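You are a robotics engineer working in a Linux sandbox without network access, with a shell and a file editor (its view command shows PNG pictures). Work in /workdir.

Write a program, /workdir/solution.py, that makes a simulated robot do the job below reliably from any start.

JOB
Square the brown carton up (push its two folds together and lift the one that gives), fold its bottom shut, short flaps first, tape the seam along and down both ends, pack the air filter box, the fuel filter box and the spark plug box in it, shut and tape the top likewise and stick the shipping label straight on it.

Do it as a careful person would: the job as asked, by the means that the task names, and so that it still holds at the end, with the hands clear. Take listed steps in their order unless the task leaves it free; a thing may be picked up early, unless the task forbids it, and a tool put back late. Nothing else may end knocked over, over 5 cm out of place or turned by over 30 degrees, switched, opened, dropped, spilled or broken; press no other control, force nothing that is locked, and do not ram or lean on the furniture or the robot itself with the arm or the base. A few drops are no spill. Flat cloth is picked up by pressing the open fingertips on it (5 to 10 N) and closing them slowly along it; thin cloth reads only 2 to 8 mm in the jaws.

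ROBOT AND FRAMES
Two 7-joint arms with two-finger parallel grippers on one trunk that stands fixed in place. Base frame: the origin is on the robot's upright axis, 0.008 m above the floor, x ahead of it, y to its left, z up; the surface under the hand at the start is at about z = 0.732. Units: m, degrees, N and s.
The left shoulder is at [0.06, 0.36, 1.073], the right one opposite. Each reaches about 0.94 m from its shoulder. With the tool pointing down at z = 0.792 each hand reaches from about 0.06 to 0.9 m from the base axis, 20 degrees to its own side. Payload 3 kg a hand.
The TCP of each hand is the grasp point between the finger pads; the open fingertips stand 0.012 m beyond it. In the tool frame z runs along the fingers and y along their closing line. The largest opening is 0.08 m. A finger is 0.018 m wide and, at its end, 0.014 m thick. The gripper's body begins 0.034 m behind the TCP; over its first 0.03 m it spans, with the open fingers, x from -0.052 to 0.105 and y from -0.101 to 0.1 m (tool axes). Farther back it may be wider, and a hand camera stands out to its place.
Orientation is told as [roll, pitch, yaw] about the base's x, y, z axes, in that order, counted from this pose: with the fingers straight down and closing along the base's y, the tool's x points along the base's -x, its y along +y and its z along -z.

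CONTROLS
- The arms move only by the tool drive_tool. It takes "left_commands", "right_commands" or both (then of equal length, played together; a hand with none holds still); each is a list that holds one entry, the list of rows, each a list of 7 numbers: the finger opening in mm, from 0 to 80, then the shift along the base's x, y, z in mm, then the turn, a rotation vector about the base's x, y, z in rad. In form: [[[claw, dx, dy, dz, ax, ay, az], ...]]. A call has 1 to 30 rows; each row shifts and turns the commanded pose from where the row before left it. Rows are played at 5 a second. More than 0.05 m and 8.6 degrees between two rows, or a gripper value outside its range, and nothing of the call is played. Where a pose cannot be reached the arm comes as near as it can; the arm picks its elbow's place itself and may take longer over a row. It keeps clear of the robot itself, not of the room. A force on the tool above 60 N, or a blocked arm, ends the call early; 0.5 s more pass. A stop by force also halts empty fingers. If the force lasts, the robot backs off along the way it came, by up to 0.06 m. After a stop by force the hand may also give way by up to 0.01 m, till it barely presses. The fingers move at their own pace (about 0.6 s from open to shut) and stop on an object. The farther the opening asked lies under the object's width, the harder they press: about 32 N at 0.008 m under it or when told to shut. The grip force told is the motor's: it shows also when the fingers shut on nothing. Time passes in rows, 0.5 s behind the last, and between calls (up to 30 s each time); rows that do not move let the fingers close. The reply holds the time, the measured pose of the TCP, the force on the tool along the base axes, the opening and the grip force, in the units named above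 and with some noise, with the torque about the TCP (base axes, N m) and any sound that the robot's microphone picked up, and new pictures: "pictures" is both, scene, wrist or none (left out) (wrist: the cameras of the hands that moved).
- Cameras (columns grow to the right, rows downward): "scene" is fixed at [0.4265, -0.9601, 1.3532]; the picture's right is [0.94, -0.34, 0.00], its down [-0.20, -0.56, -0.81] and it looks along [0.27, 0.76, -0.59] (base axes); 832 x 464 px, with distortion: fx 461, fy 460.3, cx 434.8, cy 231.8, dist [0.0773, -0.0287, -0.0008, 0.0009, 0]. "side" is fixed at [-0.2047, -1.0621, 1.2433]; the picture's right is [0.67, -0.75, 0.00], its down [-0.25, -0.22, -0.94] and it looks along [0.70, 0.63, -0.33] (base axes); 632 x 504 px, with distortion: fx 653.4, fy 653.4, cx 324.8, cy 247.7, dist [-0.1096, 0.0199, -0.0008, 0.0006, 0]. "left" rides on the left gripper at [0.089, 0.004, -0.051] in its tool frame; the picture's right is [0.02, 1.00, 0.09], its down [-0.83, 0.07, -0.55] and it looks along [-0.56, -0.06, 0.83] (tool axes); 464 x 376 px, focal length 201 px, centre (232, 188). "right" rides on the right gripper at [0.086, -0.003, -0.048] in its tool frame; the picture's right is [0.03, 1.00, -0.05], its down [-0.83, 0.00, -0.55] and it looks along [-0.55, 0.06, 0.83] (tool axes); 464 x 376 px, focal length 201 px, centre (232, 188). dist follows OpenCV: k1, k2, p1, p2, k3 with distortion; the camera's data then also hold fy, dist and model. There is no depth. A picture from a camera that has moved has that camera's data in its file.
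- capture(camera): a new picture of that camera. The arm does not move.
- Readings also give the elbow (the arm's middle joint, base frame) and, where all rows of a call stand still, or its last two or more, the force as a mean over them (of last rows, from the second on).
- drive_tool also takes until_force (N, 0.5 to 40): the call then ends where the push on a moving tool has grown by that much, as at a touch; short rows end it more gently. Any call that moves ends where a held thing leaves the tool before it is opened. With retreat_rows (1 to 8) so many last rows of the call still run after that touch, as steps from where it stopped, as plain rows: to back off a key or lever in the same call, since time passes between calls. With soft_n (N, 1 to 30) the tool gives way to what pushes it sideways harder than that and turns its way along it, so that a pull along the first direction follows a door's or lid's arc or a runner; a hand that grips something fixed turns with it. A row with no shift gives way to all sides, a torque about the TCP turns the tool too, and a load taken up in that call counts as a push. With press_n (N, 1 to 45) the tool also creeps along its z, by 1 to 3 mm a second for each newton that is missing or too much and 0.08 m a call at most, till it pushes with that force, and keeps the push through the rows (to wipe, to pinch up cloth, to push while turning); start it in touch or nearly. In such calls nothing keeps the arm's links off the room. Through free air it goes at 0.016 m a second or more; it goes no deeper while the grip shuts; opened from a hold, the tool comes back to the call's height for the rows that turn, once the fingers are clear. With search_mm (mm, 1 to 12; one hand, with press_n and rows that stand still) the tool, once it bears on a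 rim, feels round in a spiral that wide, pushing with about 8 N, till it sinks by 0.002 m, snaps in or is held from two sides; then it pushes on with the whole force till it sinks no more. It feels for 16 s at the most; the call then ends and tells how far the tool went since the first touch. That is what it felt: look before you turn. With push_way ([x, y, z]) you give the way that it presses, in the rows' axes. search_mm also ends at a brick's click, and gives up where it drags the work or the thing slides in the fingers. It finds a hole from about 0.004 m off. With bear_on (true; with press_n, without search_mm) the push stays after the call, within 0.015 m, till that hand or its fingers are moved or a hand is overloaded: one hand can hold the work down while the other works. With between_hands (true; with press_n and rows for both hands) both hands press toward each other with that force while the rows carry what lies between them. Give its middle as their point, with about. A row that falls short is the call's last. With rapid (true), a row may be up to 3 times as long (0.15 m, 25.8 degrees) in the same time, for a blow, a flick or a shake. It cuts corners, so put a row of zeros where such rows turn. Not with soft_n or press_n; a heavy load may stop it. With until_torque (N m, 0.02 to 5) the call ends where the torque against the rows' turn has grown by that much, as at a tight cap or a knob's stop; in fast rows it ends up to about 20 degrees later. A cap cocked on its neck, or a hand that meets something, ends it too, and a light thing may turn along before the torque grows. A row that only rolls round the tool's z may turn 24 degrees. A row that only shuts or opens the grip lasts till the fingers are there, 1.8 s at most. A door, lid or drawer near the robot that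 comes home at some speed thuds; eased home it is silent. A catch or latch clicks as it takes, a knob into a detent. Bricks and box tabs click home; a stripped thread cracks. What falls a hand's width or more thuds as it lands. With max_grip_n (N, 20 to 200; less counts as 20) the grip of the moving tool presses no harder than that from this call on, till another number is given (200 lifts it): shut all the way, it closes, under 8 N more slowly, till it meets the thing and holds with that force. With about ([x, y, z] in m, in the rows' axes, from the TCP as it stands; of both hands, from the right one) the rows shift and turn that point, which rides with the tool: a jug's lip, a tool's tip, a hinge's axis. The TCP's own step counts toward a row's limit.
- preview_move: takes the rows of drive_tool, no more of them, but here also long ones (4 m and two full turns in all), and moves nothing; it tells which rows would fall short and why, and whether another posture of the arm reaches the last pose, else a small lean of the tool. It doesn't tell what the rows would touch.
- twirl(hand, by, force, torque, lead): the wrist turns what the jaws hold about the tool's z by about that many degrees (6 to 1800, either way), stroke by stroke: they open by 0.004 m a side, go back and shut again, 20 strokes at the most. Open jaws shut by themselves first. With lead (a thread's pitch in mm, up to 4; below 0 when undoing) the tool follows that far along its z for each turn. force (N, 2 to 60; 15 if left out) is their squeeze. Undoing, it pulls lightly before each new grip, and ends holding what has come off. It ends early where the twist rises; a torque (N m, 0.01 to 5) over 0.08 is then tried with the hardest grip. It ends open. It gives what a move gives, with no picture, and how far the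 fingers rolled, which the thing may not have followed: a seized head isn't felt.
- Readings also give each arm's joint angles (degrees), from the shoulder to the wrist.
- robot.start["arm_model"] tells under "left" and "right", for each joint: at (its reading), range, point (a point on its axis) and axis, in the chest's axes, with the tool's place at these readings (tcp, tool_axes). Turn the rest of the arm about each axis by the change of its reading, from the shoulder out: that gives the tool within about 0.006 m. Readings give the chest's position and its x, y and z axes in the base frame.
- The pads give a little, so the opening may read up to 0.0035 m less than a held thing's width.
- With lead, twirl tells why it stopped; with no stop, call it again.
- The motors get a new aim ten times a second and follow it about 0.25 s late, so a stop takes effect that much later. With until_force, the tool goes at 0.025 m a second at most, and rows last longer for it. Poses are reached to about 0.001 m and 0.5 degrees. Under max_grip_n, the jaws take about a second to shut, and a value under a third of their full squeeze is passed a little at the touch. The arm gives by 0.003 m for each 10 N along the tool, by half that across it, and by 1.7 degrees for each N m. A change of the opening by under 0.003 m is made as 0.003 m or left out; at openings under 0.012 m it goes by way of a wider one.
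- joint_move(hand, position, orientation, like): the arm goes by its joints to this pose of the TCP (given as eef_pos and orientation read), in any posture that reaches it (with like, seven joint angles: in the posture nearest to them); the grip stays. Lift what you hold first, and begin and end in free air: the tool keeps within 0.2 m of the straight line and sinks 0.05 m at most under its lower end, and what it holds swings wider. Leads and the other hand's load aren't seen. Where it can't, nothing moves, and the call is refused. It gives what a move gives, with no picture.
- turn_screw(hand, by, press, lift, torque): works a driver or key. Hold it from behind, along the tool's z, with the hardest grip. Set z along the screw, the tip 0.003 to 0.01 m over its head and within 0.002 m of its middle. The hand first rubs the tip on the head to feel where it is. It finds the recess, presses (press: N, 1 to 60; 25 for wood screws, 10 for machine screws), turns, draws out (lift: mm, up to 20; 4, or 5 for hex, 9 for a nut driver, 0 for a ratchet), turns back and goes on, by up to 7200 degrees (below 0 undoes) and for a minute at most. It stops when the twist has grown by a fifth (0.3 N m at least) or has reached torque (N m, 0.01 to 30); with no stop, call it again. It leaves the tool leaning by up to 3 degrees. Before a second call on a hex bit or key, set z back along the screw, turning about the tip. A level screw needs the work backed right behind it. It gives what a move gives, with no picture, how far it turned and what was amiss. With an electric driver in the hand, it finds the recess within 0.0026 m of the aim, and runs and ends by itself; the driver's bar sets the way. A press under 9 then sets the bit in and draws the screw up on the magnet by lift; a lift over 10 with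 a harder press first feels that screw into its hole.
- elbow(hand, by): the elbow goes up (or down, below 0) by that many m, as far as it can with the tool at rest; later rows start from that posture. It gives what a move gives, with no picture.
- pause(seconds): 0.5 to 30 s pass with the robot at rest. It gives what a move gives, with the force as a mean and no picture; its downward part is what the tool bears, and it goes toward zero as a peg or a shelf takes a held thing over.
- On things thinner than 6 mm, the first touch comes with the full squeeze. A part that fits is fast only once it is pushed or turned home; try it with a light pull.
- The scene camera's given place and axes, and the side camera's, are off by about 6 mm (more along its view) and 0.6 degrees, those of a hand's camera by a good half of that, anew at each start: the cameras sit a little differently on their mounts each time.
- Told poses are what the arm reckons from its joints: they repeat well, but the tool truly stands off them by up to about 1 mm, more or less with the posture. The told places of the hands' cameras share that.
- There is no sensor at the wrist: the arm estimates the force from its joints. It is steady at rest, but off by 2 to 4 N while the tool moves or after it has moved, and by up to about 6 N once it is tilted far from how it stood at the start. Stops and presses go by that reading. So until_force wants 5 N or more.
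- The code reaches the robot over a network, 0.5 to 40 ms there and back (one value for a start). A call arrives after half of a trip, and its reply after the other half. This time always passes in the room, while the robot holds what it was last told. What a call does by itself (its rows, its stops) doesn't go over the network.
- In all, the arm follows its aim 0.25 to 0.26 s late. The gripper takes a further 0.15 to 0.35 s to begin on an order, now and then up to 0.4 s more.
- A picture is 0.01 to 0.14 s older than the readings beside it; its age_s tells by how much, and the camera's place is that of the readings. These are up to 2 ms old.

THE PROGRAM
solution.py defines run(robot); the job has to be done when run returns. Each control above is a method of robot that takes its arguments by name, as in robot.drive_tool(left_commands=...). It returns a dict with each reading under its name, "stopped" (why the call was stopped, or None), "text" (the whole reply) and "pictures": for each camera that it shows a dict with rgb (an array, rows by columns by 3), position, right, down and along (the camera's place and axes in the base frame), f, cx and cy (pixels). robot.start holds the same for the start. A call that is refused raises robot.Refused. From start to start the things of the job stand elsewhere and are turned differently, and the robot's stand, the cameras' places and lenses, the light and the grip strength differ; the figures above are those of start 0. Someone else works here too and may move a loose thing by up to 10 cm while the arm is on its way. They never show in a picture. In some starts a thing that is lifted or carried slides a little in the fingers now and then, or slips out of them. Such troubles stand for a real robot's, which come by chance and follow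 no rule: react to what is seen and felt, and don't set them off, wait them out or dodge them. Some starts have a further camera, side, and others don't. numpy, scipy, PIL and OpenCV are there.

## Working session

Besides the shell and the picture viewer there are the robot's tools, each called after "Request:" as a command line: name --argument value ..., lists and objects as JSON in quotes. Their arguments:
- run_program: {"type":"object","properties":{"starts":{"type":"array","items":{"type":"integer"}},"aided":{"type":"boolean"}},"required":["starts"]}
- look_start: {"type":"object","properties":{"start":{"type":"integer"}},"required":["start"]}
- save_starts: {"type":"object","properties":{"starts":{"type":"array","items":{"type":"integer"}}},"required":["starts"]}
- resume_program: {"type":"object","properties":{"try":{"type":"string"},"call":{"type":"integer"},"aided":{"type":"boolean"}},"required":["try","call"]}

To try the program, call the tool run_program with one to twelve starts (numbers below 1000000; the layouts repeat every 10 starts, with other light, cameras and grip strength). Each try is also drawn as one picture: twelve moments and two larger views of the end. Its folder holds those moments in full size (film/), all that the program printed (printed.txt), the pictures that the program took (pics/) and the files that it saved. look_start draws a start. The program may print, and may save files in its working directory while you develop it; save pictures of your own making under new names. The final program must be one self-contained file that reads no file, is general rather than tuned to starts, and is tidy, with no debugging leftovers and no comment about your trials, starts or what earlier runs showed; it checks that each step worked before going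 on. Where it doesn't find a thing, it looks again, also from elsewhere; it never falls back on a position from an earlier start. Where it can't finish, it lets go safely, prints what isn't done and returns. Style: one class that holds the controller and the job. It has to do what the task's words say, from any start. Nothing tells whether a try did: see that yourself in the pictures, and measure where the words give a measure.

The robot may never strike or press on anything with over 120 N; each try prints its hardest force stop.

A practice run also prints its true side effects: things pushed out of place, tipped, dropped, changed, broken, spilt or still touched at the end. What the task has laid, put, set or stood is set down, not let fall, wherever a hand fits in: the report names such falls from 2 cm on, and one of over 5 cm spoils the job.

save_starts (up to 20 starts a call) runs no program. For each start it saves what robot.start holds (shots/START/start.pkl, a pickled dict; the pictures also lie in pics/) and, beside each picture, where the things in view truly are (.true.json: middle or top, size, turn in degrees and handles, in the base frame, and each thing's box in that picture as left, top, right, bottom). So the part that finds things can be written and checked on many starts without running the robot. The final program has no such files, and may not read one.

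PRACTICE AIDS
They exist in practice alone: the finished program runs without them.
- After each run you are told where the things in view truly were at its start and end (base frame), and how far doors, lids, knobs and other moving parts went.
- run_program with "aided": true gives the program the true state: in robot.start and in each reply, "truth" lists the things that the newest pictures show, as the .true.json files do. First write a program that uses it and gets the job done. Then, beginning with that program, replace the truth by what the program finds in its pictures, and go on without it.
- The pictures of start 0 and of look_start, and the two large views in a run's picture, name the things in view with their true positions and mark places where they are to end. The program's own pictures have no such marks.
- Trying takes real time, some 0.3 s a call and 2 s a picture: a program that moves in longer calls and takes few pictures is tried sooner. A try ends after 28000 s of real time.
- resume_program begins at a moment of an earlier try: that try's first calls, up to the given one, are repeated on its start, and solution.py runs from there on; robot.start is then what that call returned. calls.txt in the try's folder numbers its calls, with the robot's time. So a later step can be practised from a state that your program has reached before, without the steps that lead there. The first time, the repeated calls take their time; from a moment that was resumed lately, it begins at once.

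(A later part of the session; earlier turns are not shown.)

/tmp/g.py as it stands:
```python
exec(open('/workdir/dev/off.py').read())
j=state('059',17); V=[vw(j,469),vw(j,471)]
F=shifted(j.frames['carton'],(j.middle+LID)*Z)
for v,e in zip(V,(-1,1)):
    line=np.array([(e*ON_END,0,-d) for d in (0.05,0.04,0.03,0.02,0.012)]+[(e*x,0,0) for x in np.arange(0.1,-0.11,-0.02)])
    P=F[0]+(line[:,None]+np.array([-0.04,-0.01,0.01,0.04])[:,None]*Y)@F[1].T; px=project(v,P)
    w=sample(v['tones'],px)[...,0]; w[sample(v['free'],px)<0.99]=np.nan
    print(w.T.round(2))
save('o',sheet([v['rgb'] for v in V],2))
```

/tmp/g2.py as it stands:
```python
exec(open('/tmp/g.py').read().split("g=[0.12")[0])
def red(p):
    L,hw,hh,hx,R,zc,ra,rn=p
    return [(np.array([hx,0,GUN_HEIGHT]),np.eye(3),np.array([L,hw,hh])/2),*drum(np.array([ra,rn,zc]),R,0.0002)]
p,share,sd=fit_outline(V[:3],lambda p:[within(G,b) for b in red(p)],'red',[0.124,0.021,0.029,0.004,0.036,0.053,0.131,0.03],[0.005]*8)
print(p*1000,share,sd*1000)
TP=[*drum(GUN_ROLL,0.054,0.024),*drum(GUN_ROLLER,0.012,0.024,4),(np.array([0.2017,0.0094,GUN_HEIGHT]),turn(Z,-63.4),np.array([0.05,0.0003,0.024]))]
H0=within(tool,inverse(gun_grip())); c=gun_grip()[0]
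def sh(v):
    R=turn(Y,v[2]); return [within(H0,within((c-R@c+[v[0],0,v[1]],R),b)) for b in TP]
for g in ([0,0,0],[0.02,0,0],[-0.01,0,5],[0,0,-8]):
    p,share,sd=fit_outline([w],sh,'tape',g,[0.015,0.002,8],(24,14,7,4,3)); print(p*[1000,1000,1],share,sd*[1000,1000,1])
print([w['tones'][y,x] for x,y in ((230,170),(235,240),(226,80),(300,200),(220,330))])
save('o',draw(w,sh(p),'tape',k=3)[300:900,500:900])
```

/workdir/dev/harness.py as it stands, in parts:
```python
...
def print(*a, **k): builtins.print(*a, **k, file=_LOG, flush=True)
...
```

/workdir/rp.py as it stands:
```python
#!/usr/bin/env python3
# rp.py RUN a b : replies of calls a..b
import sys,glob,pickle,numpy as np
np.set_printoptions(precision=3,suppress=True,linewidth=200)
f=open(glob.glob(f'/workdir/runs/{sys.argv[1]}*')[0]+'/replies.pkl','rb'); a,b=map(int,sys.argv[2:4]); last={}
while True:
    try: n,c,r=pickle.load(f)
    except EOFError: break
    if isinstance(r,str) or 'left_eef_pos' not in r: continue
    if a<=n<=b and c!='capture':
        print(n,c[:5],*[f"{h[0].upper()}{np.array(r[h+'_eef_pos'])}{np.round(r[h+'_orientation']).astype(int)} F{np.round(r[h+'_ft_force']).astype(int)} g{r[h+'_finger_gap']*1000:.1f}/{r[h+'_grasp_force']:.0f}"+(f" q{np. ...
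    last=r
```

```bash
cd /workdir && cat src/c_vision.py
```

```text
# ---------------------------------------------------------------- shapes, as lists of boxes

def level_frame(x, y, yaw, z):
    return np.array([x, y, z]), joint_turn(np.radians(yaw), 2)


def place_of(frame):
    return np.r_[frame[0][:2], heading(frame[1][:, 0])]


def carton_tube(angle, upper, lower):
    """Walls and flaps round the z axis. The flaps' angles go: long at -y, short at +x, long at +y, short at -x."""
    ahead = np.array([cos(angle), sin(angle), 0])
    corner, panels = -LENGTH / 2 * X - WIDTH / 2 * ahead, []
    for i, (along, size) in enumerate(((X, LENGTH), (ahead, WIDTH), (-X, LENGTH), (-ahead, WIDTH))):
        out, crease = np.array([along[1], -along[0], 0]), SHORT_CREASE if i % 2 else LONG_CREASE
        middle = corner + size / 2 * along + CARD / 2 * out
        panels.append((middle, np.array([along, out, Z]).T, np.array([size / 2, CARD / 2, crease])))
        for up, folded in ((Z, upper[i]), (-Z, lower[i])):
            span, face = cos(folded) * up - sin(folded) * out, cos(folded) * out + sin(folded) * up
            panels.append((middle + crease * up + FLAP / 2 * span, np.array([along, face, span]).T,
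                           np.array([size / 2 - 0.003 * (i % 2), CARD / 2, FLAP / 2])))
        corner = corner + size * along
    return panels


def lying_carton(angle):
    frame = WIDTH / 2 * (cos(angle) * X + sin(angle) * Z) + CARD * Z, turn(X, 90)
    return [within(frame, panel) for panel in carton_tube(angle, [0] * 4, [0] * 4)]


def standing_carton(middle, angle, flaps):
    """The height of its middle tells how it stands: on its open top flaps, on its far end or on its bottom."""
    frame = middle * Z, turn(Y, 90 * (middle == ON_END))
    return [within(frame, panel) for panel in carton_tube(angle, flaps, [90 * (middle == LID)] * 4)]


def block(size, x=0.0, y=0.0, base=0.0):
    return np.array([x, y, base + size[2] / 2]), np.eye(3), np.array(size) / 2


def drum(middle, radius, half, count=8):
    size = np.array([radius, radius * np.tan(np.pi / 2 / count), half])
    return [(middle, turn(Z, 180 * i / count), size) for i in range(count)]


GUN_HANDLE = block((0.126, 0.0215, 0.028), 0.005, base=GUN_HEIGHT - 0.014)
GUN_RED_PARTS = [GUN_HANDLE, *drum(GUN_ROLL + 0.0232 * Z, 0.0377, 0.0002)]
GUN_TAPE = [*drum(GUN_ROLL, 0.054, 0.024), *drum(GUN_ROLLER, ROLLER_RADIUS, 0.024, 4),
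            (np.array([0.2017, 0.009, GUN_HEIGHT]), turn(Z, -63), np.array([0.05, 0.0003, 0.024]))]
GUN_BODY = [GUN_HANDLE, block((0.09, 0.05, 0.058), 0.205, -0.02),
            *[(GUN_ROLL, turn(Z, a), np.array([0.056, 0.023, GUN_HEIGHT])) for a in range(0, 180, 45)]]
GUN_ON_EDGE = np.array([0, GUN_HEIGHT, 0.042]), turn(X, 90)
LABEL_SHEET, HANGING_LABEL = block(LABEL + 0.0002 * Z), block((0.08, LABEL[1], 0.1), -0.017, base=-0.1)
WAITING_LABEL = shifted(LABEL_SHEET, (FEEDER[2] - 0.0005) * Z)
FEEDER_BODY = block(FEEDER, LABEL_OVERHANG)
LABEL_PLACE = 0.025 * Y + 2 * LID * Z, np.eye(3)
PEELING_ROOM = block((0.17, 0.07, 0.1), -LABEL[0] / 2 - 0.085)
BOARD_FACE = within((0 * X, turn(Y, 30)), block((0.004, 0.42, 0.32)))
FLAT_CARTON = block((LENGTH + WIDTH, 2 * ON_FLAPS, 0.012), WIDTH / 2)


# ---------------------------------------------------------------- the room that work takes
# Each is told by its outermost poses, the spheres round what is moved, and the box that the table has to bear.

def squaring_work():
    folds = {'left': [at_fold(-1, 15, x, 0.0035) for x in (-0.145, -0.1)],
             'right': [at_fold(1, 15, 0.28, 0.007)] + [at_lifted_fold(angle, 0, 0) for angle in (50, 90, 135)]}
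    clamp = clamping_paths(X, ON_END, [(ON_SIDE * Z, 20, 0.03), (ON_SIDE * Z, 20, -0.01), (0.17 * Z, 0, 0)])
    return joined(folds, clamp), filled(block((0.49, 2 * ON_FLAPS, 0.03), 0.02)), block((LENGTH + WIDTH, 0.17, 0), WIDTH / 2)


def closing_work():
    paths = [clamping_paths(-Y, ON_SIDE, [(ON_FLAPS * Z, 45, 0.03), (0.185 * Z, 0, 0), (ON_END * Z, -45, 0.03),
                                          (ON_END * Z - 0.035 * X, 60, 0.03), (0.087 * Z, -30, 0.03)])]
    crosswise = 0 * X, turn(Z, -QUARTER_TURN)
    paths.append(placed(crosswise, clamping_paths(X, ON_END, [(0.17 * Z, -50, 0), (ON_FLAPS * Z, -70, 0.03)])))
    paths += [pinching_paths(0, 0), placed(crosswise, pinching_paths(0, 0))]
    stowing = shifted(packing_poses('spark plug box', 'left', 0.01, 0)[-1], 0.012 * X)
    paths.append({'left': [within(stowing, box_grip(GOODS['spark plug box'], 1))]})
    room = [within((0 * X, turn(Z, -yaw)), block((2 * ON_END, 2 * ON_SIDE, 0.02), base=0.03)) for yaw in np.linspace(0, QUARTER_TURN, 4)]
    for middle in (ON_FLAPS, LID):
        guns = [gun_at(middle, *stage) for stage in ((0.15, 0.03, 96), (0.145, -0.05, 96), (0.02, 0.009, 96), (-0.05, 0.006, 40),
                                                     (-0.131, 0, 40), (-0.122, -0.045, 40), (-0.15, -0.045, 58))]
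        room += [within(guns[1], box) for box in GUN_BODY[1:3]]
        paths += [long_flap_paths(middle, [(-0.012, 0.09, 20), pulling_out(85), (0.09, 0.018, 45), pushing_in(100)]),
                  short_flap_paths(middle, [(0, 0.085, 0.008), (0, 0.05, 0.008), (90, 0.03, 0), (160, 0.03, 0)]),
                  {'right': [within(gun, gun_grip()) for gun in guns], 'left': [on_lid(middle, -0.08, 0, 0), on_lid(middle, 0.04, 0.05, 0, 26)]}]
    return joined(*paths), np.vstack([filled(box) for box in room]), block((LENGTH, WIDTH, 0))


def labelling_work():
    paths = placed(LABEL_PLACE, {hand: [*laying_path(SIDE[hand]), pinning(hand, 0)] for hand in HANDS})
    return paths, filled(block((LENGTH, WIDTH, 0.05))), block((LENGTH, WIDTH, 0))


# ---------------------------------------------------------------- pictures
# A view is a picture with its camera's pose, its tones (warmth, greenness, lightness) and the mask of
# what the robot doesn't hide. Maps lie on the table's plane.

CELL = 0.004
GRID = np.stack(np.meshgrid(np.arange(0.3, 1.3, CELL), np.arange(-1.2, 0.7, CELL), [0.0], indexing='ij'), -1)[:, :, 0]
CORNERS = np.array(list(itertools.product((-1.0, 1.0), repeat=3)))
EDGES = [(a, b) for a, b in itertools.combinations(CORNERS, 2) if (a != b).sum() == 1]


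def camera_pose(picture):
    return np.array(picture['position']), aim(picture['along'], np.array(picture['right']))


def project(view, points):
    local = (points - view['camera'][0]) @ view['camera'][1]
    pixels = local[..., :2] / np.maximum(local[..., 2:], 0.005) * view['f'] + [view['cx'] - 0.5, view['cy'] - 0.5]
    return np.clip(pixels, -9000, 9000)


def sample(image, pixels, outside=0):
    flat = pixels.astype(np.float32).reshape(len(pixels), -1, 2)
    values = cv2.remap(image, flat, None, cv2.INTER_LINEAR, borderValue=outside)
    return values.reshape(pixels.shape[:-1] + image.shape[2:])


def corners(box):
    return box[0] + CORNERS * box[2] @ box[1].T


def rays_meet(view, pixels, boxes):
    eye, axes = view['camera']
    rays = np.column_stack([(pixels - [view['cx'] - 0.5, view['cy'] - 0.5]) / view['f'], np.ones(len(pixels))]) @ axes.T
    met = np.zeros(len(pixels), bool)
    for middle, box_axes, half in boxes:
        origin, way = (eye - middle) @ box_axes, rays @ box_axes + 1e-12
        a, b = (-half - origin) / way, (half - origin) / way
        met |= np.maximum(np.minimum(a, b).max(1), 0) < np.maximum(a, b).min(1)
    return met


def tones(rgb):
    red, green, blue = np.log(cv2.GaussianBlur(rgb.astype(np.float32), (0, 0), 0.8) + 6).transpose(2, 0, 1)
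    return np.dstack([red - blue, green - (red + blue) / 2, (red + green + blue) / 3])


def above(value, limit, width):
    return np.clip(0.5 + (value - limit) / width, 0, 1)


def likeness(view, colour):
    """How much each pixel looks like a colour, from 0 to 1."""
    warm, green, light = view['tones'].transpose(2, 0, 1)
    tests = {
        'table': lambda: above(-0.1, warm, 0.14) * above(light, -0.6, 0.2),
        'card': lambda: above(warm, 0.38, 0.2) * above(green, -0.22, 0.1),
        'tape': lambda: above(warm, 0.83, 0.2),
        'red': lambda: above(warm, 0.45, 0.3) * above(-0.22, green, 0.15),
        'white': lambda: above(light, 0.1, 0.3) * above(0.4, np.abs(warm - 0.1), 0.15),
        'pale': lambda: above(warm, -0.08, 0.14) * above(0.45, warm, 0.15) * above(light, -0.4, 0.3),
        'dark': lambda: above(-0.3, light, 0.3) * above(0.45, np.abs(warm + 0.1), 0.15),
        'spark plug box': lambda: above(warm, 0.5, 0.3) * above(green - 0.12 * warm, 0.14, 0.12),
        'air filter box': lambda: above(0.3, warm, 0.2) * above(green, 0.26, 0.15),
        'fuel filter box': lambda: above(-0.6, warm + 0.7 * green, 0.25),
    }
    return tests[colour]().astype(np.float32)


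def unhidden(view, other_arm):
    """The mask of the pixels that neither the camera's own hand nor the other arm hides."""
    mask = np.ones(view['rgb'].shape[:2], np.uint8)
    half = view['gap'] / 2
    parts = [corners(block((0.056, 0.21, 0.02), base=-0.055))]
    for side in (-1, 1):
        tip = corners(block((0.019, 0.015, 0.022), y=side * (half + 0.007), base=-0.01))
        parts.append(np.vstack([tip, corners(block((0.024, 0.022, 0.016), y=side * (half + 0.017), base=-0.04))]))
    for part in parts:
        pixels = project(view, view['tool'][0] + part @ view['tool'][1].T)
        cv2.fillConvexPoly(mask, cv2.convexHull(pixels.astype(np.int32)), 0)
    for sphere in other_arm:
        offset = sphere[:3] - view['camera'][0]
        depth = offset @ view['camera'][1][:, 2]
        if depth > 0.45 * np.linalg.norm(offset):
            radius = 1.15 * view['f'] * sphere[3] * np.linalg.norm(offset) / depth ** 2
            cv2.circle(mask, project(view, sphere[:3]).astype(int).tolist(), int(radius), 0, -1)
    return cv2.erode(mask, np.ones((15, 15), np.uint8)).astype(np.float32)


def footprints(views, colour, levels):
    """A map from -1 to 1 of where the colour shows at all the given levels; 0 where nothing is seen."""
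    total, count = 0, 0
    for view in views:
        like = cv2.morphologyEx(likeness(view, colour), cv2.MORPH_CLOSE, np.ones((5, 5), np.uint8))
        pixels = [project(view, GRID + level * Z) for level in levels]
        seen = np.min([sample(view['free'], p) for p in pixels], axis=0)
        total = total + seen * (2 * np.min([sample(like, p) for p in pixels], axis=0) - 1)
        count = count + seen
    return (total / np.maximum(count, 1)).astype(np.float32)


def stencil(boxes, yaw, grow=0.0):
    """The boxes' footprint, turned and grown, as a map round their frame's origin."""
    reach = int(max(np.linalg.norm(corners(box)[:, :2], axis=1).max() for box in boxes) / CELL) + 9
    cells = np.stack(np.meshgrid(*[np.arange(-reach, reach + 1) * CELL] * 2, [0], indexing='ij'), -1)[:, :, 0]
    cells = cells @ turn(Z, yaw)
    inside = [(np.abs((cells - middle * LEVEL) @ axes) <= half + grow)[..., :2].all(-1) for middle, axes, half in boxes]
    return np.any(inside, axis=0).astype(np.float32)


def mean_under(chart, weights):
    return cv2.filter2D(chart, -1, weights / weights.sum(), borderType=cv2.BORDER_CONSTANT)


def stands_out(chart, boxes, yaw):
    """For each place on a map, how well the boxes' footprint fits there, up to 1."""
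    inside = stencil(boxes, yaw)
    return (mean_under(chart, inside) - mean_under(chart, stencil(boxes, yaw, 0.016) - inside)) / 2


def best_place(score, yaws):
    """The x, y and yaw where a map that depends on the yaw is highest, and its value there."""
    charts = np.array([score(yaw) for yaw in yaws])
    k, i, j = np.unravel_index(charts.argmax(), charts.shape)
    return [*GRID[i, j, :2], yaws[k]], charts[k, i, j]


def outline_points(boxes, owner, local):
    middles, axes, halves = (np.array(part)[owner] for part in zip(*boxes))
    return middles + np.einsum('nij,nj->ni', axes, local * halves)


def outline_matches(view, boxes, colour, reach):
    """Points on the boxes' outline with the picture's nearest fitting edge, and how many points are in view."""
    owner, local, ahead = [], [], []
    for (i, box), (a, b) in itertools.product(enumerate(boxes), EDGES):
        count = int(np.linalg.norm((b - a) * box[2]) / 0.006)
        for share in (np.arange(count) + 0.5) / max(count, 1):
            owner.append(i)
            local.append(a + (b - a) * share)
            ahead.append(a + (b - a) * (share + 0.001))
    owner, local = np.array(owner * 2), np.array(local * 2)
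    pixels = project(view, outline_points(boxes, owner, local))
    normal = unit(project(view, outline_points(boxes, owner, np.array(ahead * 2))) - pixels + 1e-9)[:, ::-1] * [1, -1]
    normal[len(normal) // 2:] *= -1
    keep = np.minimum(sample(view['free'], pixels - 3 * normal), sample(view['free'], pixels + 3 * normal)) > 0.99
    for offset, wanted in ((0.05, False), (3, False), (-2, True)):
        keep[keep] = rays_meet(view, (pixels + offset * normal)[keep], boxes) == wanted
    owner, local, pixels, normal = owner[keep], local[keep], pixels[keep], normal[keep]
    if not keep.any():
        return owner, local, pixels, normal, 0
    steps = np.arange(-reach - 3, reach + 3.1, 0.5)
    lines = pixels[:, None] + steps[:, None] * normal[:, None]
    aside = normal[:, None, ::-1] * [1, -1]
    profile = np.mean([sample(view['smooth'], lines + k * aside) for k in (-1, 0, 1)], axis=0)
    slope = np.linalg.norm(ndimage.gaussian_filter1d(profile, 1.2, axis=1, order=1), axis=-1)
    like = sample(likeness(view, colour), lines)
    drop = np.roll(like, 5, axis=1) - np.roll(like, -5, axis=1)
    peak = (slope >= np.roll(slope, 1, axis=1)) & (slope > np.roll(slope, -1, axis=1)) & (np.abs(steps) <= reach)
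    merit = peak * (drop > 0.3) * (sample(view['free'], lines) > 0.99) * drop * slope / (1 + (steps / reach) ** 2)
    rows = np.flatnonzero(merit.max(1) > 0)
    best = merit[rows].argmax(1)
    before, at, after = (slope[rows, best + k] for k in (-1, 0, 1))
    found = steps[best] + 0.25 * (before - after) / (before - 2 * at + after - 1e-9)
    return owner[rows], local[rows], pixels[rows] + found[:, None] * normal[rows], normal[rows], len(pixels)


def corrected(told, error):
    return within(told, (error[:3], Rotation.from_rotvec(error[3:]).as_matrix()))


def fit_outline(views, shape, colour, guess, spread, reaches=(12, 7, 4, 3), camera=None):
    """Fits shape(values), a list of boxes, to the views; camera(view, values) may move their cameras too.

    Returns the values, the share of the outline that was found, and how unsure each value remains.
    """
    guess, spread = np.array(guess, float), np.array(spread, float)

    def seen(scaled):
        values = guess + scaled * spread
        return shape(values), [dict(view, camera=camera(view, values)) if camera else view for view in views]

    def misses(scaled):
        boxes, moved = seen(scaled)
        return np.concatenate([((project(view, outline_points(boxes, owner, local)) - pixels) * normal).sum(1)
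                               for view, (owner, local, pixels, normal, _) in zip(moved, matches)])

    scaled, stiffness = np.zeros(len(guess)), np.eye(len(guess))
    for reach in reaches:
        boxes, moved = seen(scaled)
        matches = [outline_matches(view, boxes, colour, reach) for view in moved]
        miss = misses(scaled)
        slopes = np.array([(misses(scaled + 0.001 * e) - miss) / 0.001 for e in np.eye(len(guess))]).T
        change = 0 * scaled
        for softness in np.geomspace(reach, reach / 4, 6):
            weighted = slopes.T / (1 + ((miss + slopes @ change) / softness) ** 2) ** 2 / 4
            stiffness = weighted @ slopes + np.eye(len(guess))
            change = -np.linalg.solve(stiffness, weighted @ miss + scaled)
        scaled = scaled + change
    share = (np.abs(misses(scaled)) < 2).sum() / max(sum(match[-1] for match in matches), 15)
    return guess + scaled * spread, share, spread * np.sqrt(np.diag(np.linalg.inv(stiffness)))
```

```bash
cd /workdir && ./gp.py 084; ./gp.py 083; ./gp.py 082; ./gp.py 081; cat dev/g2.py; cat runs/086*/printed.txt | head -60
```

```text
084_start20 | {'l': 10, 'r': 0} | spa 26 ask-nan  | fue 39 ask-nan [46]l-1.5/10!CRACK | air 51 ask-nan [92]l4.1/0 [121]l4.1/0 [147]l4.1/0 [188]l4.1/0
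084_start24 | {'l': 21, 'r': 36} | spa 27 ask-2.9 [338]l0.2/10 | fue 41 ask-3.8 [59]l1.0/12 [391]l1.0/12 | air 54 ask-4.6 [43]l2.3/11 [370]l2.3/10
084_start27 | {'l': 48, 'r': 51} | spa 30 ask-3.0 [88]l0.7/13 [353]l0.9/14 | fue 45 ask-4.3 [394]l2.8/10 [405]l4.1/2!CRACK [419]l4.1/2 | air 59 ask-4.8 [44]l3.1/10 [373]l3.1/10
084_start31 | {'l': 22, 'r': 23} | spa 26 ask-3.4 [46]r0.2/7 [390]r0.2/6 | fue 39 ask-3.9 [82]r0.7/8 [432]r0.7/8 | air 51 ask-4.3 [63]l1.1/8 [409]l1.1/9
084_start32 | {'l': 16, 'r': 53} | spa 27 ask-4.0 [61]l1.0/16 | fue 40 ask-4.0 [76]l1.3/16 | air 52 ask-4.4 [43]l1.5/16
083_start20 | {'l': 2, 'r': 34} | spa 26 ask-nan  | fue 39 ask-nan [127]l3.0/0!CRACK [140]l0.9/0 [159]l3.0/0 [172]l3.0/0 | air 51 ask-nan [54]l3.4/0! [68]l3.4/0 [81]l3.1/1
083_start27 | {'l': 39, 'r': 50} | spa 30 ask-2.3 [102]l0.7/13 | fue 45 ask-nan  | air 59 ask-3.7 [44]l2.2/9
083_start28 | {'l': 26, 'r': 33} | spa 27 ask-2.8 [45]l0.4/8 [343]l0.8/9 | fue 40 ask-2.4 [87]r0.3/6 [386]r0.3/6 | air 53 ask-3.6 [60]l1.5/9 [364]l1.5/6
083_start29 | {'l': 28, 'r': 42} | spa 30 ask-3.1 [52]l0.3/20 [355]l0.3/20 | fue 45 ask-2.8 [97]l0.5/15 [396]l0.5/16 | air 59 ask-3.4 [68]l0.5/20 [375]l0.5/19
import numpy as np, time
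def run(robot):
    out = open('log.txt', 'w'); h = 'left'
    def rows(R, **k): return robot.drive_tool(**{h + '_commands': [[[float(x) for x in (list(r) + [0] * 7)[:7]] for r in R]]}, **k)
    def g(r): return r[h + '_finger_gap'] * 1000
    def P(*a, **k): print(*a, **k, file=out, flush=True)
    P(robot.preview_move(left_commands=[[[60., 0, 0, 0, 0, 0, 0]]]).keys())
    for mg in (200, 20):
        P('\nmax', mg, 'run-up:error', end=' ')
        for run_up in (*np.arange(0.5, 8.1, 0.5), *range(9, 27)):
            a = g(rows([[80]] * 2 + [[48 + run_up]] * 3, max_grip_n=200))
            r = rows([[48]] * 3, max_grip_n=mg)
            P(f'{run_up}:{a - 48 - run_up:.1f}/{g(r) - 48:.1f}', end=' ')
    for mg, run_up in ((200, 20), (20, 20), (200, 1.2), (200, 2.2), (20, 2.2)):
        t = rows([[80]] * 2 + [[48 + run_up]] * 3, max_grip_n=200)['t']
        r = rows([[48, 0, 0, 1]], max_grip_n=mg); P('\ncourse', mg, run_up, f"{r['t'] - t:.2f}:{g(r) - 48:.1f}", end=' ')
        for k in range(16):
            time.sleep(0.03); r = robot.capture(camera=h); P(f"{g(r) - 48:.1f}", end=' ')
        P(f"t {r['t'] - t:.2f}", end='')
    raise SystemExit('test only')
Traceback (most recent call last):
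  File "solution.py", line 18, in run
    time.sleep(0.03); r = robot.capture(camera=h); P(f"{g(r) - 48:.1f}", end=' ')
                                                        ~^^^
  File "solution.py", line 5, in g
    def g(r): return r[h + '_finger_gap'] * 1000
                     ~^^^^^^^^^^^^^^^^^^^
KeyError: 'left_finger_gap'Traceback (most recent call last):
  File "/workdir/./gp.py", line 6, in <module>
    s=int(d.split('start')[1]); st=max(glob.glob(d+'/step*.pkl'),key=lambda f:int(f.split('step')[-1][:-4])); sq=pickle.load(open(st,'rb'))['squeezes']
                                   ~~~^^^^^^^^^^^^^^^^^^^^^^^^^^^^^^^^^^^^^^^^^^^^^^^^^^^^^^^^^^^^^^^^^^^^^^
ValueError: max() iterable argument is empty
Traceback (most recent call last):
  File "/workdir/./gp.py", line 6, in <module>
    s=int(d.split('start')[1]); st=max(glob.glob(d+'/step*.pkl'),key=lambda f:int(f.split('step')[-1][:-4])); sq=pickle.load(open(st,'rb'))['squeezes']
                                   ~~~^^^^^^^^^^^^^^^^^^^^^^^^^^^^^^^^^^^^^^^^^^^^^^^^^^^^^^^^^^^^^^^^^^^^^^
ValueError: max() iterable argument is empty
```

```bash
cd /workdir && cat runs/086*/log.txt; echo; ls -d runs/08[0-2]*; for d in runs/082*; do echo $d; cat $d/log.txt | cut -c1-400 | tail -5; done; ./rp.py 084_start20 40 48; ./rp.py 084_start27 392 407
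```

```text
dict_keys(['stopped', 'text', 'every row is in reach', 'truth', 'pictures'])

max 200 run-up:error 0.5:-0.5/0.0 1.0:0.0/1.0 1.5:0.4/-1.1 2.0:-0.1/-1.1 2.5:-0.6/-1.1 3.0:0.0/0.0 3.5:0.5/0.0 4.0:0.0/0.0 4.5:-0.5/0.0 5.0:-0.1/0.0 5.5:0.5/0.0 6.0:0.0/0.0 6.5:-0.5/0.0 7.0:0.0/0.0 7.5:0.4/0.0 8.0:-0.1/0.0 9:0.0/0.0 10:0.0/0.0 11:-0.1/0.0 12:0.0/0.0 13:0.1/0.0 14:-0.1/0.0 15:0.0/0.0 16:0.0/0.0 17:0.0/0.0 18:0.0/0.0 19:0.0/0.0 20:-0.1/0.0 21:0.0/0.0 22:0.1/0.0 23:-0.1/0.0 24:0.0/0.0 25:0.1/0.0 26:0.0/0.0 
max 20 run-up:error 0.5:-0.5/0.0 1.0:0.0/1.0 1.5:0.4/-1.1 2.0:-0.1/-1.1 2.5:-0.6/-1.1 3.0:0.0/0.0 3.5:0.5/0.0 4.0:0.0/0.0 4.5:-0.5/0.0 5.0:-0.1/0.0 5.5:0.5/0.0 6.0:0.0/0.0 6.5:-0.5/0.0 7.0:0.0/-0.1 7.5:0.3/-0.3 8.0:-0.4/-0.1 9:-0.1/-0.1 10:-0.1/-0.1 11:-0.1/-0.1 12:-0.2/0.4 13:0.1/0.0 14:-0.1/-0.5 15:-0.5/-0.5 16:-0.4/-0.5 17:-0.4/0.1 18:0.0/0.0 19:0.0/0.0 20:-0.1/0.0 21:0.0/0.0 22:0.1/-1.2 23:-0.2/0.0 24:0.0/-0.5 25:-0.4/-0.5 26:-0.4/-0.5 
course 200 20 1.10:-0.5 
runs/080_start20
runs/080_start40
runs/081_start23
runs/082_start20
runs/082_start31
runs/082_start40
runs/082_start20

 air filter box 51.0 left: 48.0>47.6/0stopped in row 3 (le 47.9/2 | 46.0>46.9/7 46.9/6 | 45.3>46.2/7heard: crack 46.2/7 | full 0.0/26

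 fuel filter box 39.0 right: 36.0>36.7/4 36.7/4 | 35.1>36.0/6 36.0/6 | 34.4>35.4/7 35.4/7 | 33.8>34.7/8heard: crack 34.7/8 | full 0.0/24
runs/082_start31

 air filter box 51.0 right: 48.0>50.2/5 50.2/6 | 48.0>50.5/4 50.5/5 | 48.0>50.5/4 50.5/5 | 48.0>50.5/5 50.5/5 | 48.0>50.5/4 50.5/5 | 48.0>50.5/4 50.5/4 | 48.0>50.5/4 50.5/4 | 48.0>50.5/4 50.5/4 | full 0.0/15
runs/082_start40

 air filter box 51.0 left: 48.0>48.8/11 48.8/11 | 47.2>48.1/12 48.0/11 | 46.5>47.8/12 47.8/12 | 46.2>47.8/12 47.8/12 | 46.2>47.2/13 47.2/14 | 45.6>47.2/12 47.2/11 | 45.6>47.2/12 47.2/12 | 45.6>46.6/13heard: crack 46.6/14 | full 0.0/51

 fuel filter box 39.0 right: 36.0>37.4/10 37.4/11 | 35.8>36.5/11 36.5/12 | 34.9>36.1/12 36.1/12 | 34.5>35.4/12 35.4/12 | 33.8>35.5/12 35.5/11 | 33.8>35.5/12 35.5/12 | 33.8>35.5/12 35.5/12 | 33.8>34.9/13 34.9/12 | full 0.0/44
41 joint R[ 0.45 -0.42  1.04][0 0 0] F[-1  2  1] g79.9/0 
42 joint L[ 0.635 -0.106  0.856][   0   27 -108] F[0 0 0] g79.9/0 
44 drive L[ 0.634 -0.104  0.796][   0   27 -108] F[0 2 0] g72.8/0 
45 drive L[ 0.634 -0.104  0.766][   0   27 -108] F[1 2 1] g72.8/0 
46 drive L[ 0.634 -0.105  0.767][   0   27 -107] F[0 1 1] g40.5/10 stopped in row 3 (left hand): the held thing left  heard: crack
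47 drive L[ 0.634 -0.105  0.767][   0   27 -107] F[0 0 0] g60.9/0 
48 drive L[ 0.629 -0.122  0.822][   0   27 -107] F[ 0  2 -1] g60.9/0 
392 drive L[0.635 0.347 0.806][  0  27 -72] F[ 2 -2  1] g66.9/0 R[ 0.451 -0.421  1.04 ][0 0 0] F[ 0 -1  1] g80.0/0 
393 drive L[0.636 0.346 0.776][  0  27 -72] F[ 3 -3  2] g66.9/0 
394 drive L[0.636 0.346 0.776][  0  27 -72] F[ 3 -3  2] g42.2/10 
395 drive L[0.636 0.347 0.801][  0  27 -72] F[ 2 -1  0] g42.2/10 
396 drive L[0.703 0.376 0.805][  0  27 -72] F[ 1 -3  1] g42.2/10 
397 drive L[0.704 0.375 0.776][  0  27 -72] F[ 2 -2  3] g42.2/9 
398 drive L[0.703 0.375 0.775][  0  27 -72] F[ 2 -2  0] g66.1/0 
399 drive L[0.707 0.364 0.866][  0  27 -72] F[ 2 -2  2] g80.0/0 
401 drive L[0.704 0.374 0.866][  0  27 -72] F[ 2 -3  3] g80.0/0 
403 drive L[0.704 0.375 0.806][  0  27 -72] F[ 2 -2  0] g65.0/0 
404 drive L[0.704 0.375 0.776][  0  27 -72] F[ 3 -2  1] g65.0/0 
405 drive L[0.703 0.375 0.775][  0  27 -73] F[ 3 -2  1] g40.9/2 stopped in row 3 (left hand): the held thing left  heard: crack
406 drive L[0.703 0.375 0.775][  0  27 -73] F[ 4 -2  1] g60.8/0 
407 drive L[0.709 0.358 0.83 ][  0  27 -73] F[ 1 -3  0] g60.8/0 
```

```bash
cd /workdir && cat > dev/g3.py <<'EOF'
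import numpy as np
def run(robot):
    out = open('log.txt', 'w'); h = 'left'; W = 51
    def rows(R, **k): return robot.drive_tool(**{h + '_commands': [[[float(x) for x in (list(r) + [0] * 7)[:7]] for r in R]]}, **k)
    def S(r): return f"{W - r[h + '_finger_gap'] * 1000:.1f}/{r[h + '_grasp_force']:.1f}" + '!' * bool(r['stopped']) + 'CRACK' * ('crack' in r['text'])
    def P(*a, **k): print(*a, **k, file=out, flush=True)
    for d in (0, 1, 1, 1, 2, 2, 2, 2, 2, 3, 3, 3, 3, 3, 2, 1, 4, 4, 4):
        A = W - d
        rows([[A + 6]] * 2, max_grip_n=200)
        r = rows([[A, 0, 0, 0.5], [A - 1.4, 0, 0, -0.5]] + [[A - 1.4]] * 3, max_grip_n=20)
        q = rows([[A - 1.4]] * 3)
        P(d, S(r), S(q))
    rows([[70]] * 2)
    raise SystemExit('test only')
EOF
cp dev/g3.py solution.py
```

```text
(no output)
```

Request:
resume_program --try "084_start20" --call 45

```text
start 20: the program crashed; ended at 174 s after 58 calls; force stops 0; side effects: air filter box broken; picture: runs/087_start20/film.png
truly, at the start (base frame, m): brown carton middle [0.66, -0.335, 0.734], turned -97.0 degrees; air filter box middle [0.63, -0.12, 0.751], turned -107.0 degrees; brown carton inside top [0.615, -0.33, 0.81], turned -97.0 degrees; fuel filter box middle [0.738, -0.162, 0.751], turned 170.0 degrees; spark plug box middle [0.693, 0.0, 0.745], turned 77.0 degrees; shipping label middle [0.796, -0.023, 0.807], turned -119.0 degrees; brown carton back bottom flap middle [0.553, -0.473, 0.743], turned to 0.0 degrees (shut 90.0, open 0.0); brown carton right bottom flap middle [0.552, -0.508, 0.736], turned to -0.0 degrees (shut 90.0, open 0.0); brown carton front bottom flap middle [0.571, -0.324, 0.734], turned to 0.0 degrees (shut 90.0, open 0.0); brown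 carton back wall middle [0.641, -0.484, 0.743], turned to 178.0 degrees (shut 90.0, open 0.0); brown carton left bottom flap middle [0.58, -0.29, 0.74], turned to 0.0 degrees (shut 90.0, open 0.0); brown carton right wall middle [0.636, -0.519, 0.736], turned to 2.0 degrees (shut 90.0, open 0.0); label feeder middle [0.819, -0.035, 0.769], turned -119.0 degrees; brown carton left wall middle [0.664, -0.301, 0.74], turned to 2.0 degrees (shut 90.0, open 0.0); brown carton back top flap middle [0.729, -0.495, 0.743], turned to 0.0 degrees (shut 90.0, open 0.0); brown carton right top flap middle [0.72, -0.53, 0.736], turned to -0.0 degrees (shut 90.0, open 0.0)
truly, at the end (base frame, m): brown carton middle [0.66, -0.335, 0.734], turned -97.0 degrees; air filter box middle [0.629, -0.121, 0.751], turned -107.0 degrees; brown carton inside top [0.615, -0.33, 0.81], turned -97.0 degrees; fuel filter box middle [0.738, -0.162, 0.751], turned 170.0 degrees; spark plug box middle [0.693, 0.0, 0.745], turned 77.0 degrees; shipping label middle [0.796, -0.023, 0.807], turned -119.0 degrees; brown carton left bottom flap middle [0.58, -0.29, 0.74], turned to 0.0 degrees (shut 90.0, open 0.0); brown carton left wall middle [0.664, -0.301, 0.74], turned to 2.0 degrees (shut 90.0, open 0.0); label feeder middle [0.819, -0.035, 0.769], turned -119.0 degrees; brown carton front bottom flap middle [0.571, -0.324, 0.734], turned to 0.0 degrees (shut 90.0, open 0.0); brown carton left top flap middle [0.748, -0.311, 0.74], turned to 0.0 degrees (shut 90.0, open 0.0); brown carton front top flap middle [0.748, -0.347, 0.734], turned to 0.0 degrees (shut 90.0, open 0.0); brown carton back bottom flap middle [0.553, -0.473, 0.743], turned to 0.0 degrees (shut 90.0, open 0.0); brown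 carton right bottom flap middle [0.552, -0.508, 0.736], turned to -0.0 degrees (shut 90.0, open 0.0); brown carton back wall middle [0.641, -0.484, 0.743], turned to 178.0 degrees (shut 90.0, open 0.0); brown carton right wall middle [0.636, -0.519, 0.736], turned to 2.0 degrees (shut 90.0, open 0.0)
truly, parts that move: brown carton back bottom flap turns from 90 (shut) to 0 (open) degrees: 0 at the start, 0 to 0 on the way, 0 at the end; brown carton right bottom flap turns from 90 (shut) to 0 (open) degrees: -0 at the start, -0 to -0 on the way, -0 at the end; brown carton front bottom flap turns from 90 (shut) to 0 (open) degrees: 0 at the start, 0 to 0 on the way, 0 at the end; brown carton back wall turns from 90 (shut) to 0 (open) degrees: 178 at the start, 178 to 178 on the way, 178 at the end; brown carton left bottom flap turns from 90 (shut) to 0 (open) degrees: 0 at the start, 0 to 0 on the way, 0 at the end; brown carton right wall turns from 90 (shut) to 0 (open) degrees: 2 at the start, 2 to 2 on the way, 2 at the end; brown carton left wall turns from 90 (shut) to 0 (open) degrees: 2 at the start, 2 to 2 on the way, 2 at the end; brown carton back top flap turns from 90 (shut) to 0 (open) degrees: 0 at the start, 0 to 0 on the way, 0 at the end
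test only
```

```bash
cd /workdir && cat runs/087*/log.txt
```

```text
0 7.8/11.1!CRACK 1.7/0.0
1 0.7/0.1 0.7/0.0
1 0.7/0.1 0.7/0.0
1 0.7/0.0 0.7/0.1
2 1.7/0.0 1.7/0.1
2 1.7/0.3 1.7/0.1
2 1.7/0.0 1.7/0.0
2 1.7/0.1 1.7/0.2
2 1.7/0.1 1.7/0.1
3 2.7/0.1 2.7/0.0
3 2.7/0.0 2.7/0.0
3 2.7/0.2 2.7/0.1
3 2.7/0.1 2.7/0.0
3 2.7/0.1 2.7/0.0
2 1.7/0.1 1.7/0.0
1 0.7/0.0 0.7/0.0
4 3.7/0.1 3.7/0.0
4 3.7/0.0 3.7/0.1
4 3.7/0.1 3.7/0.1
```

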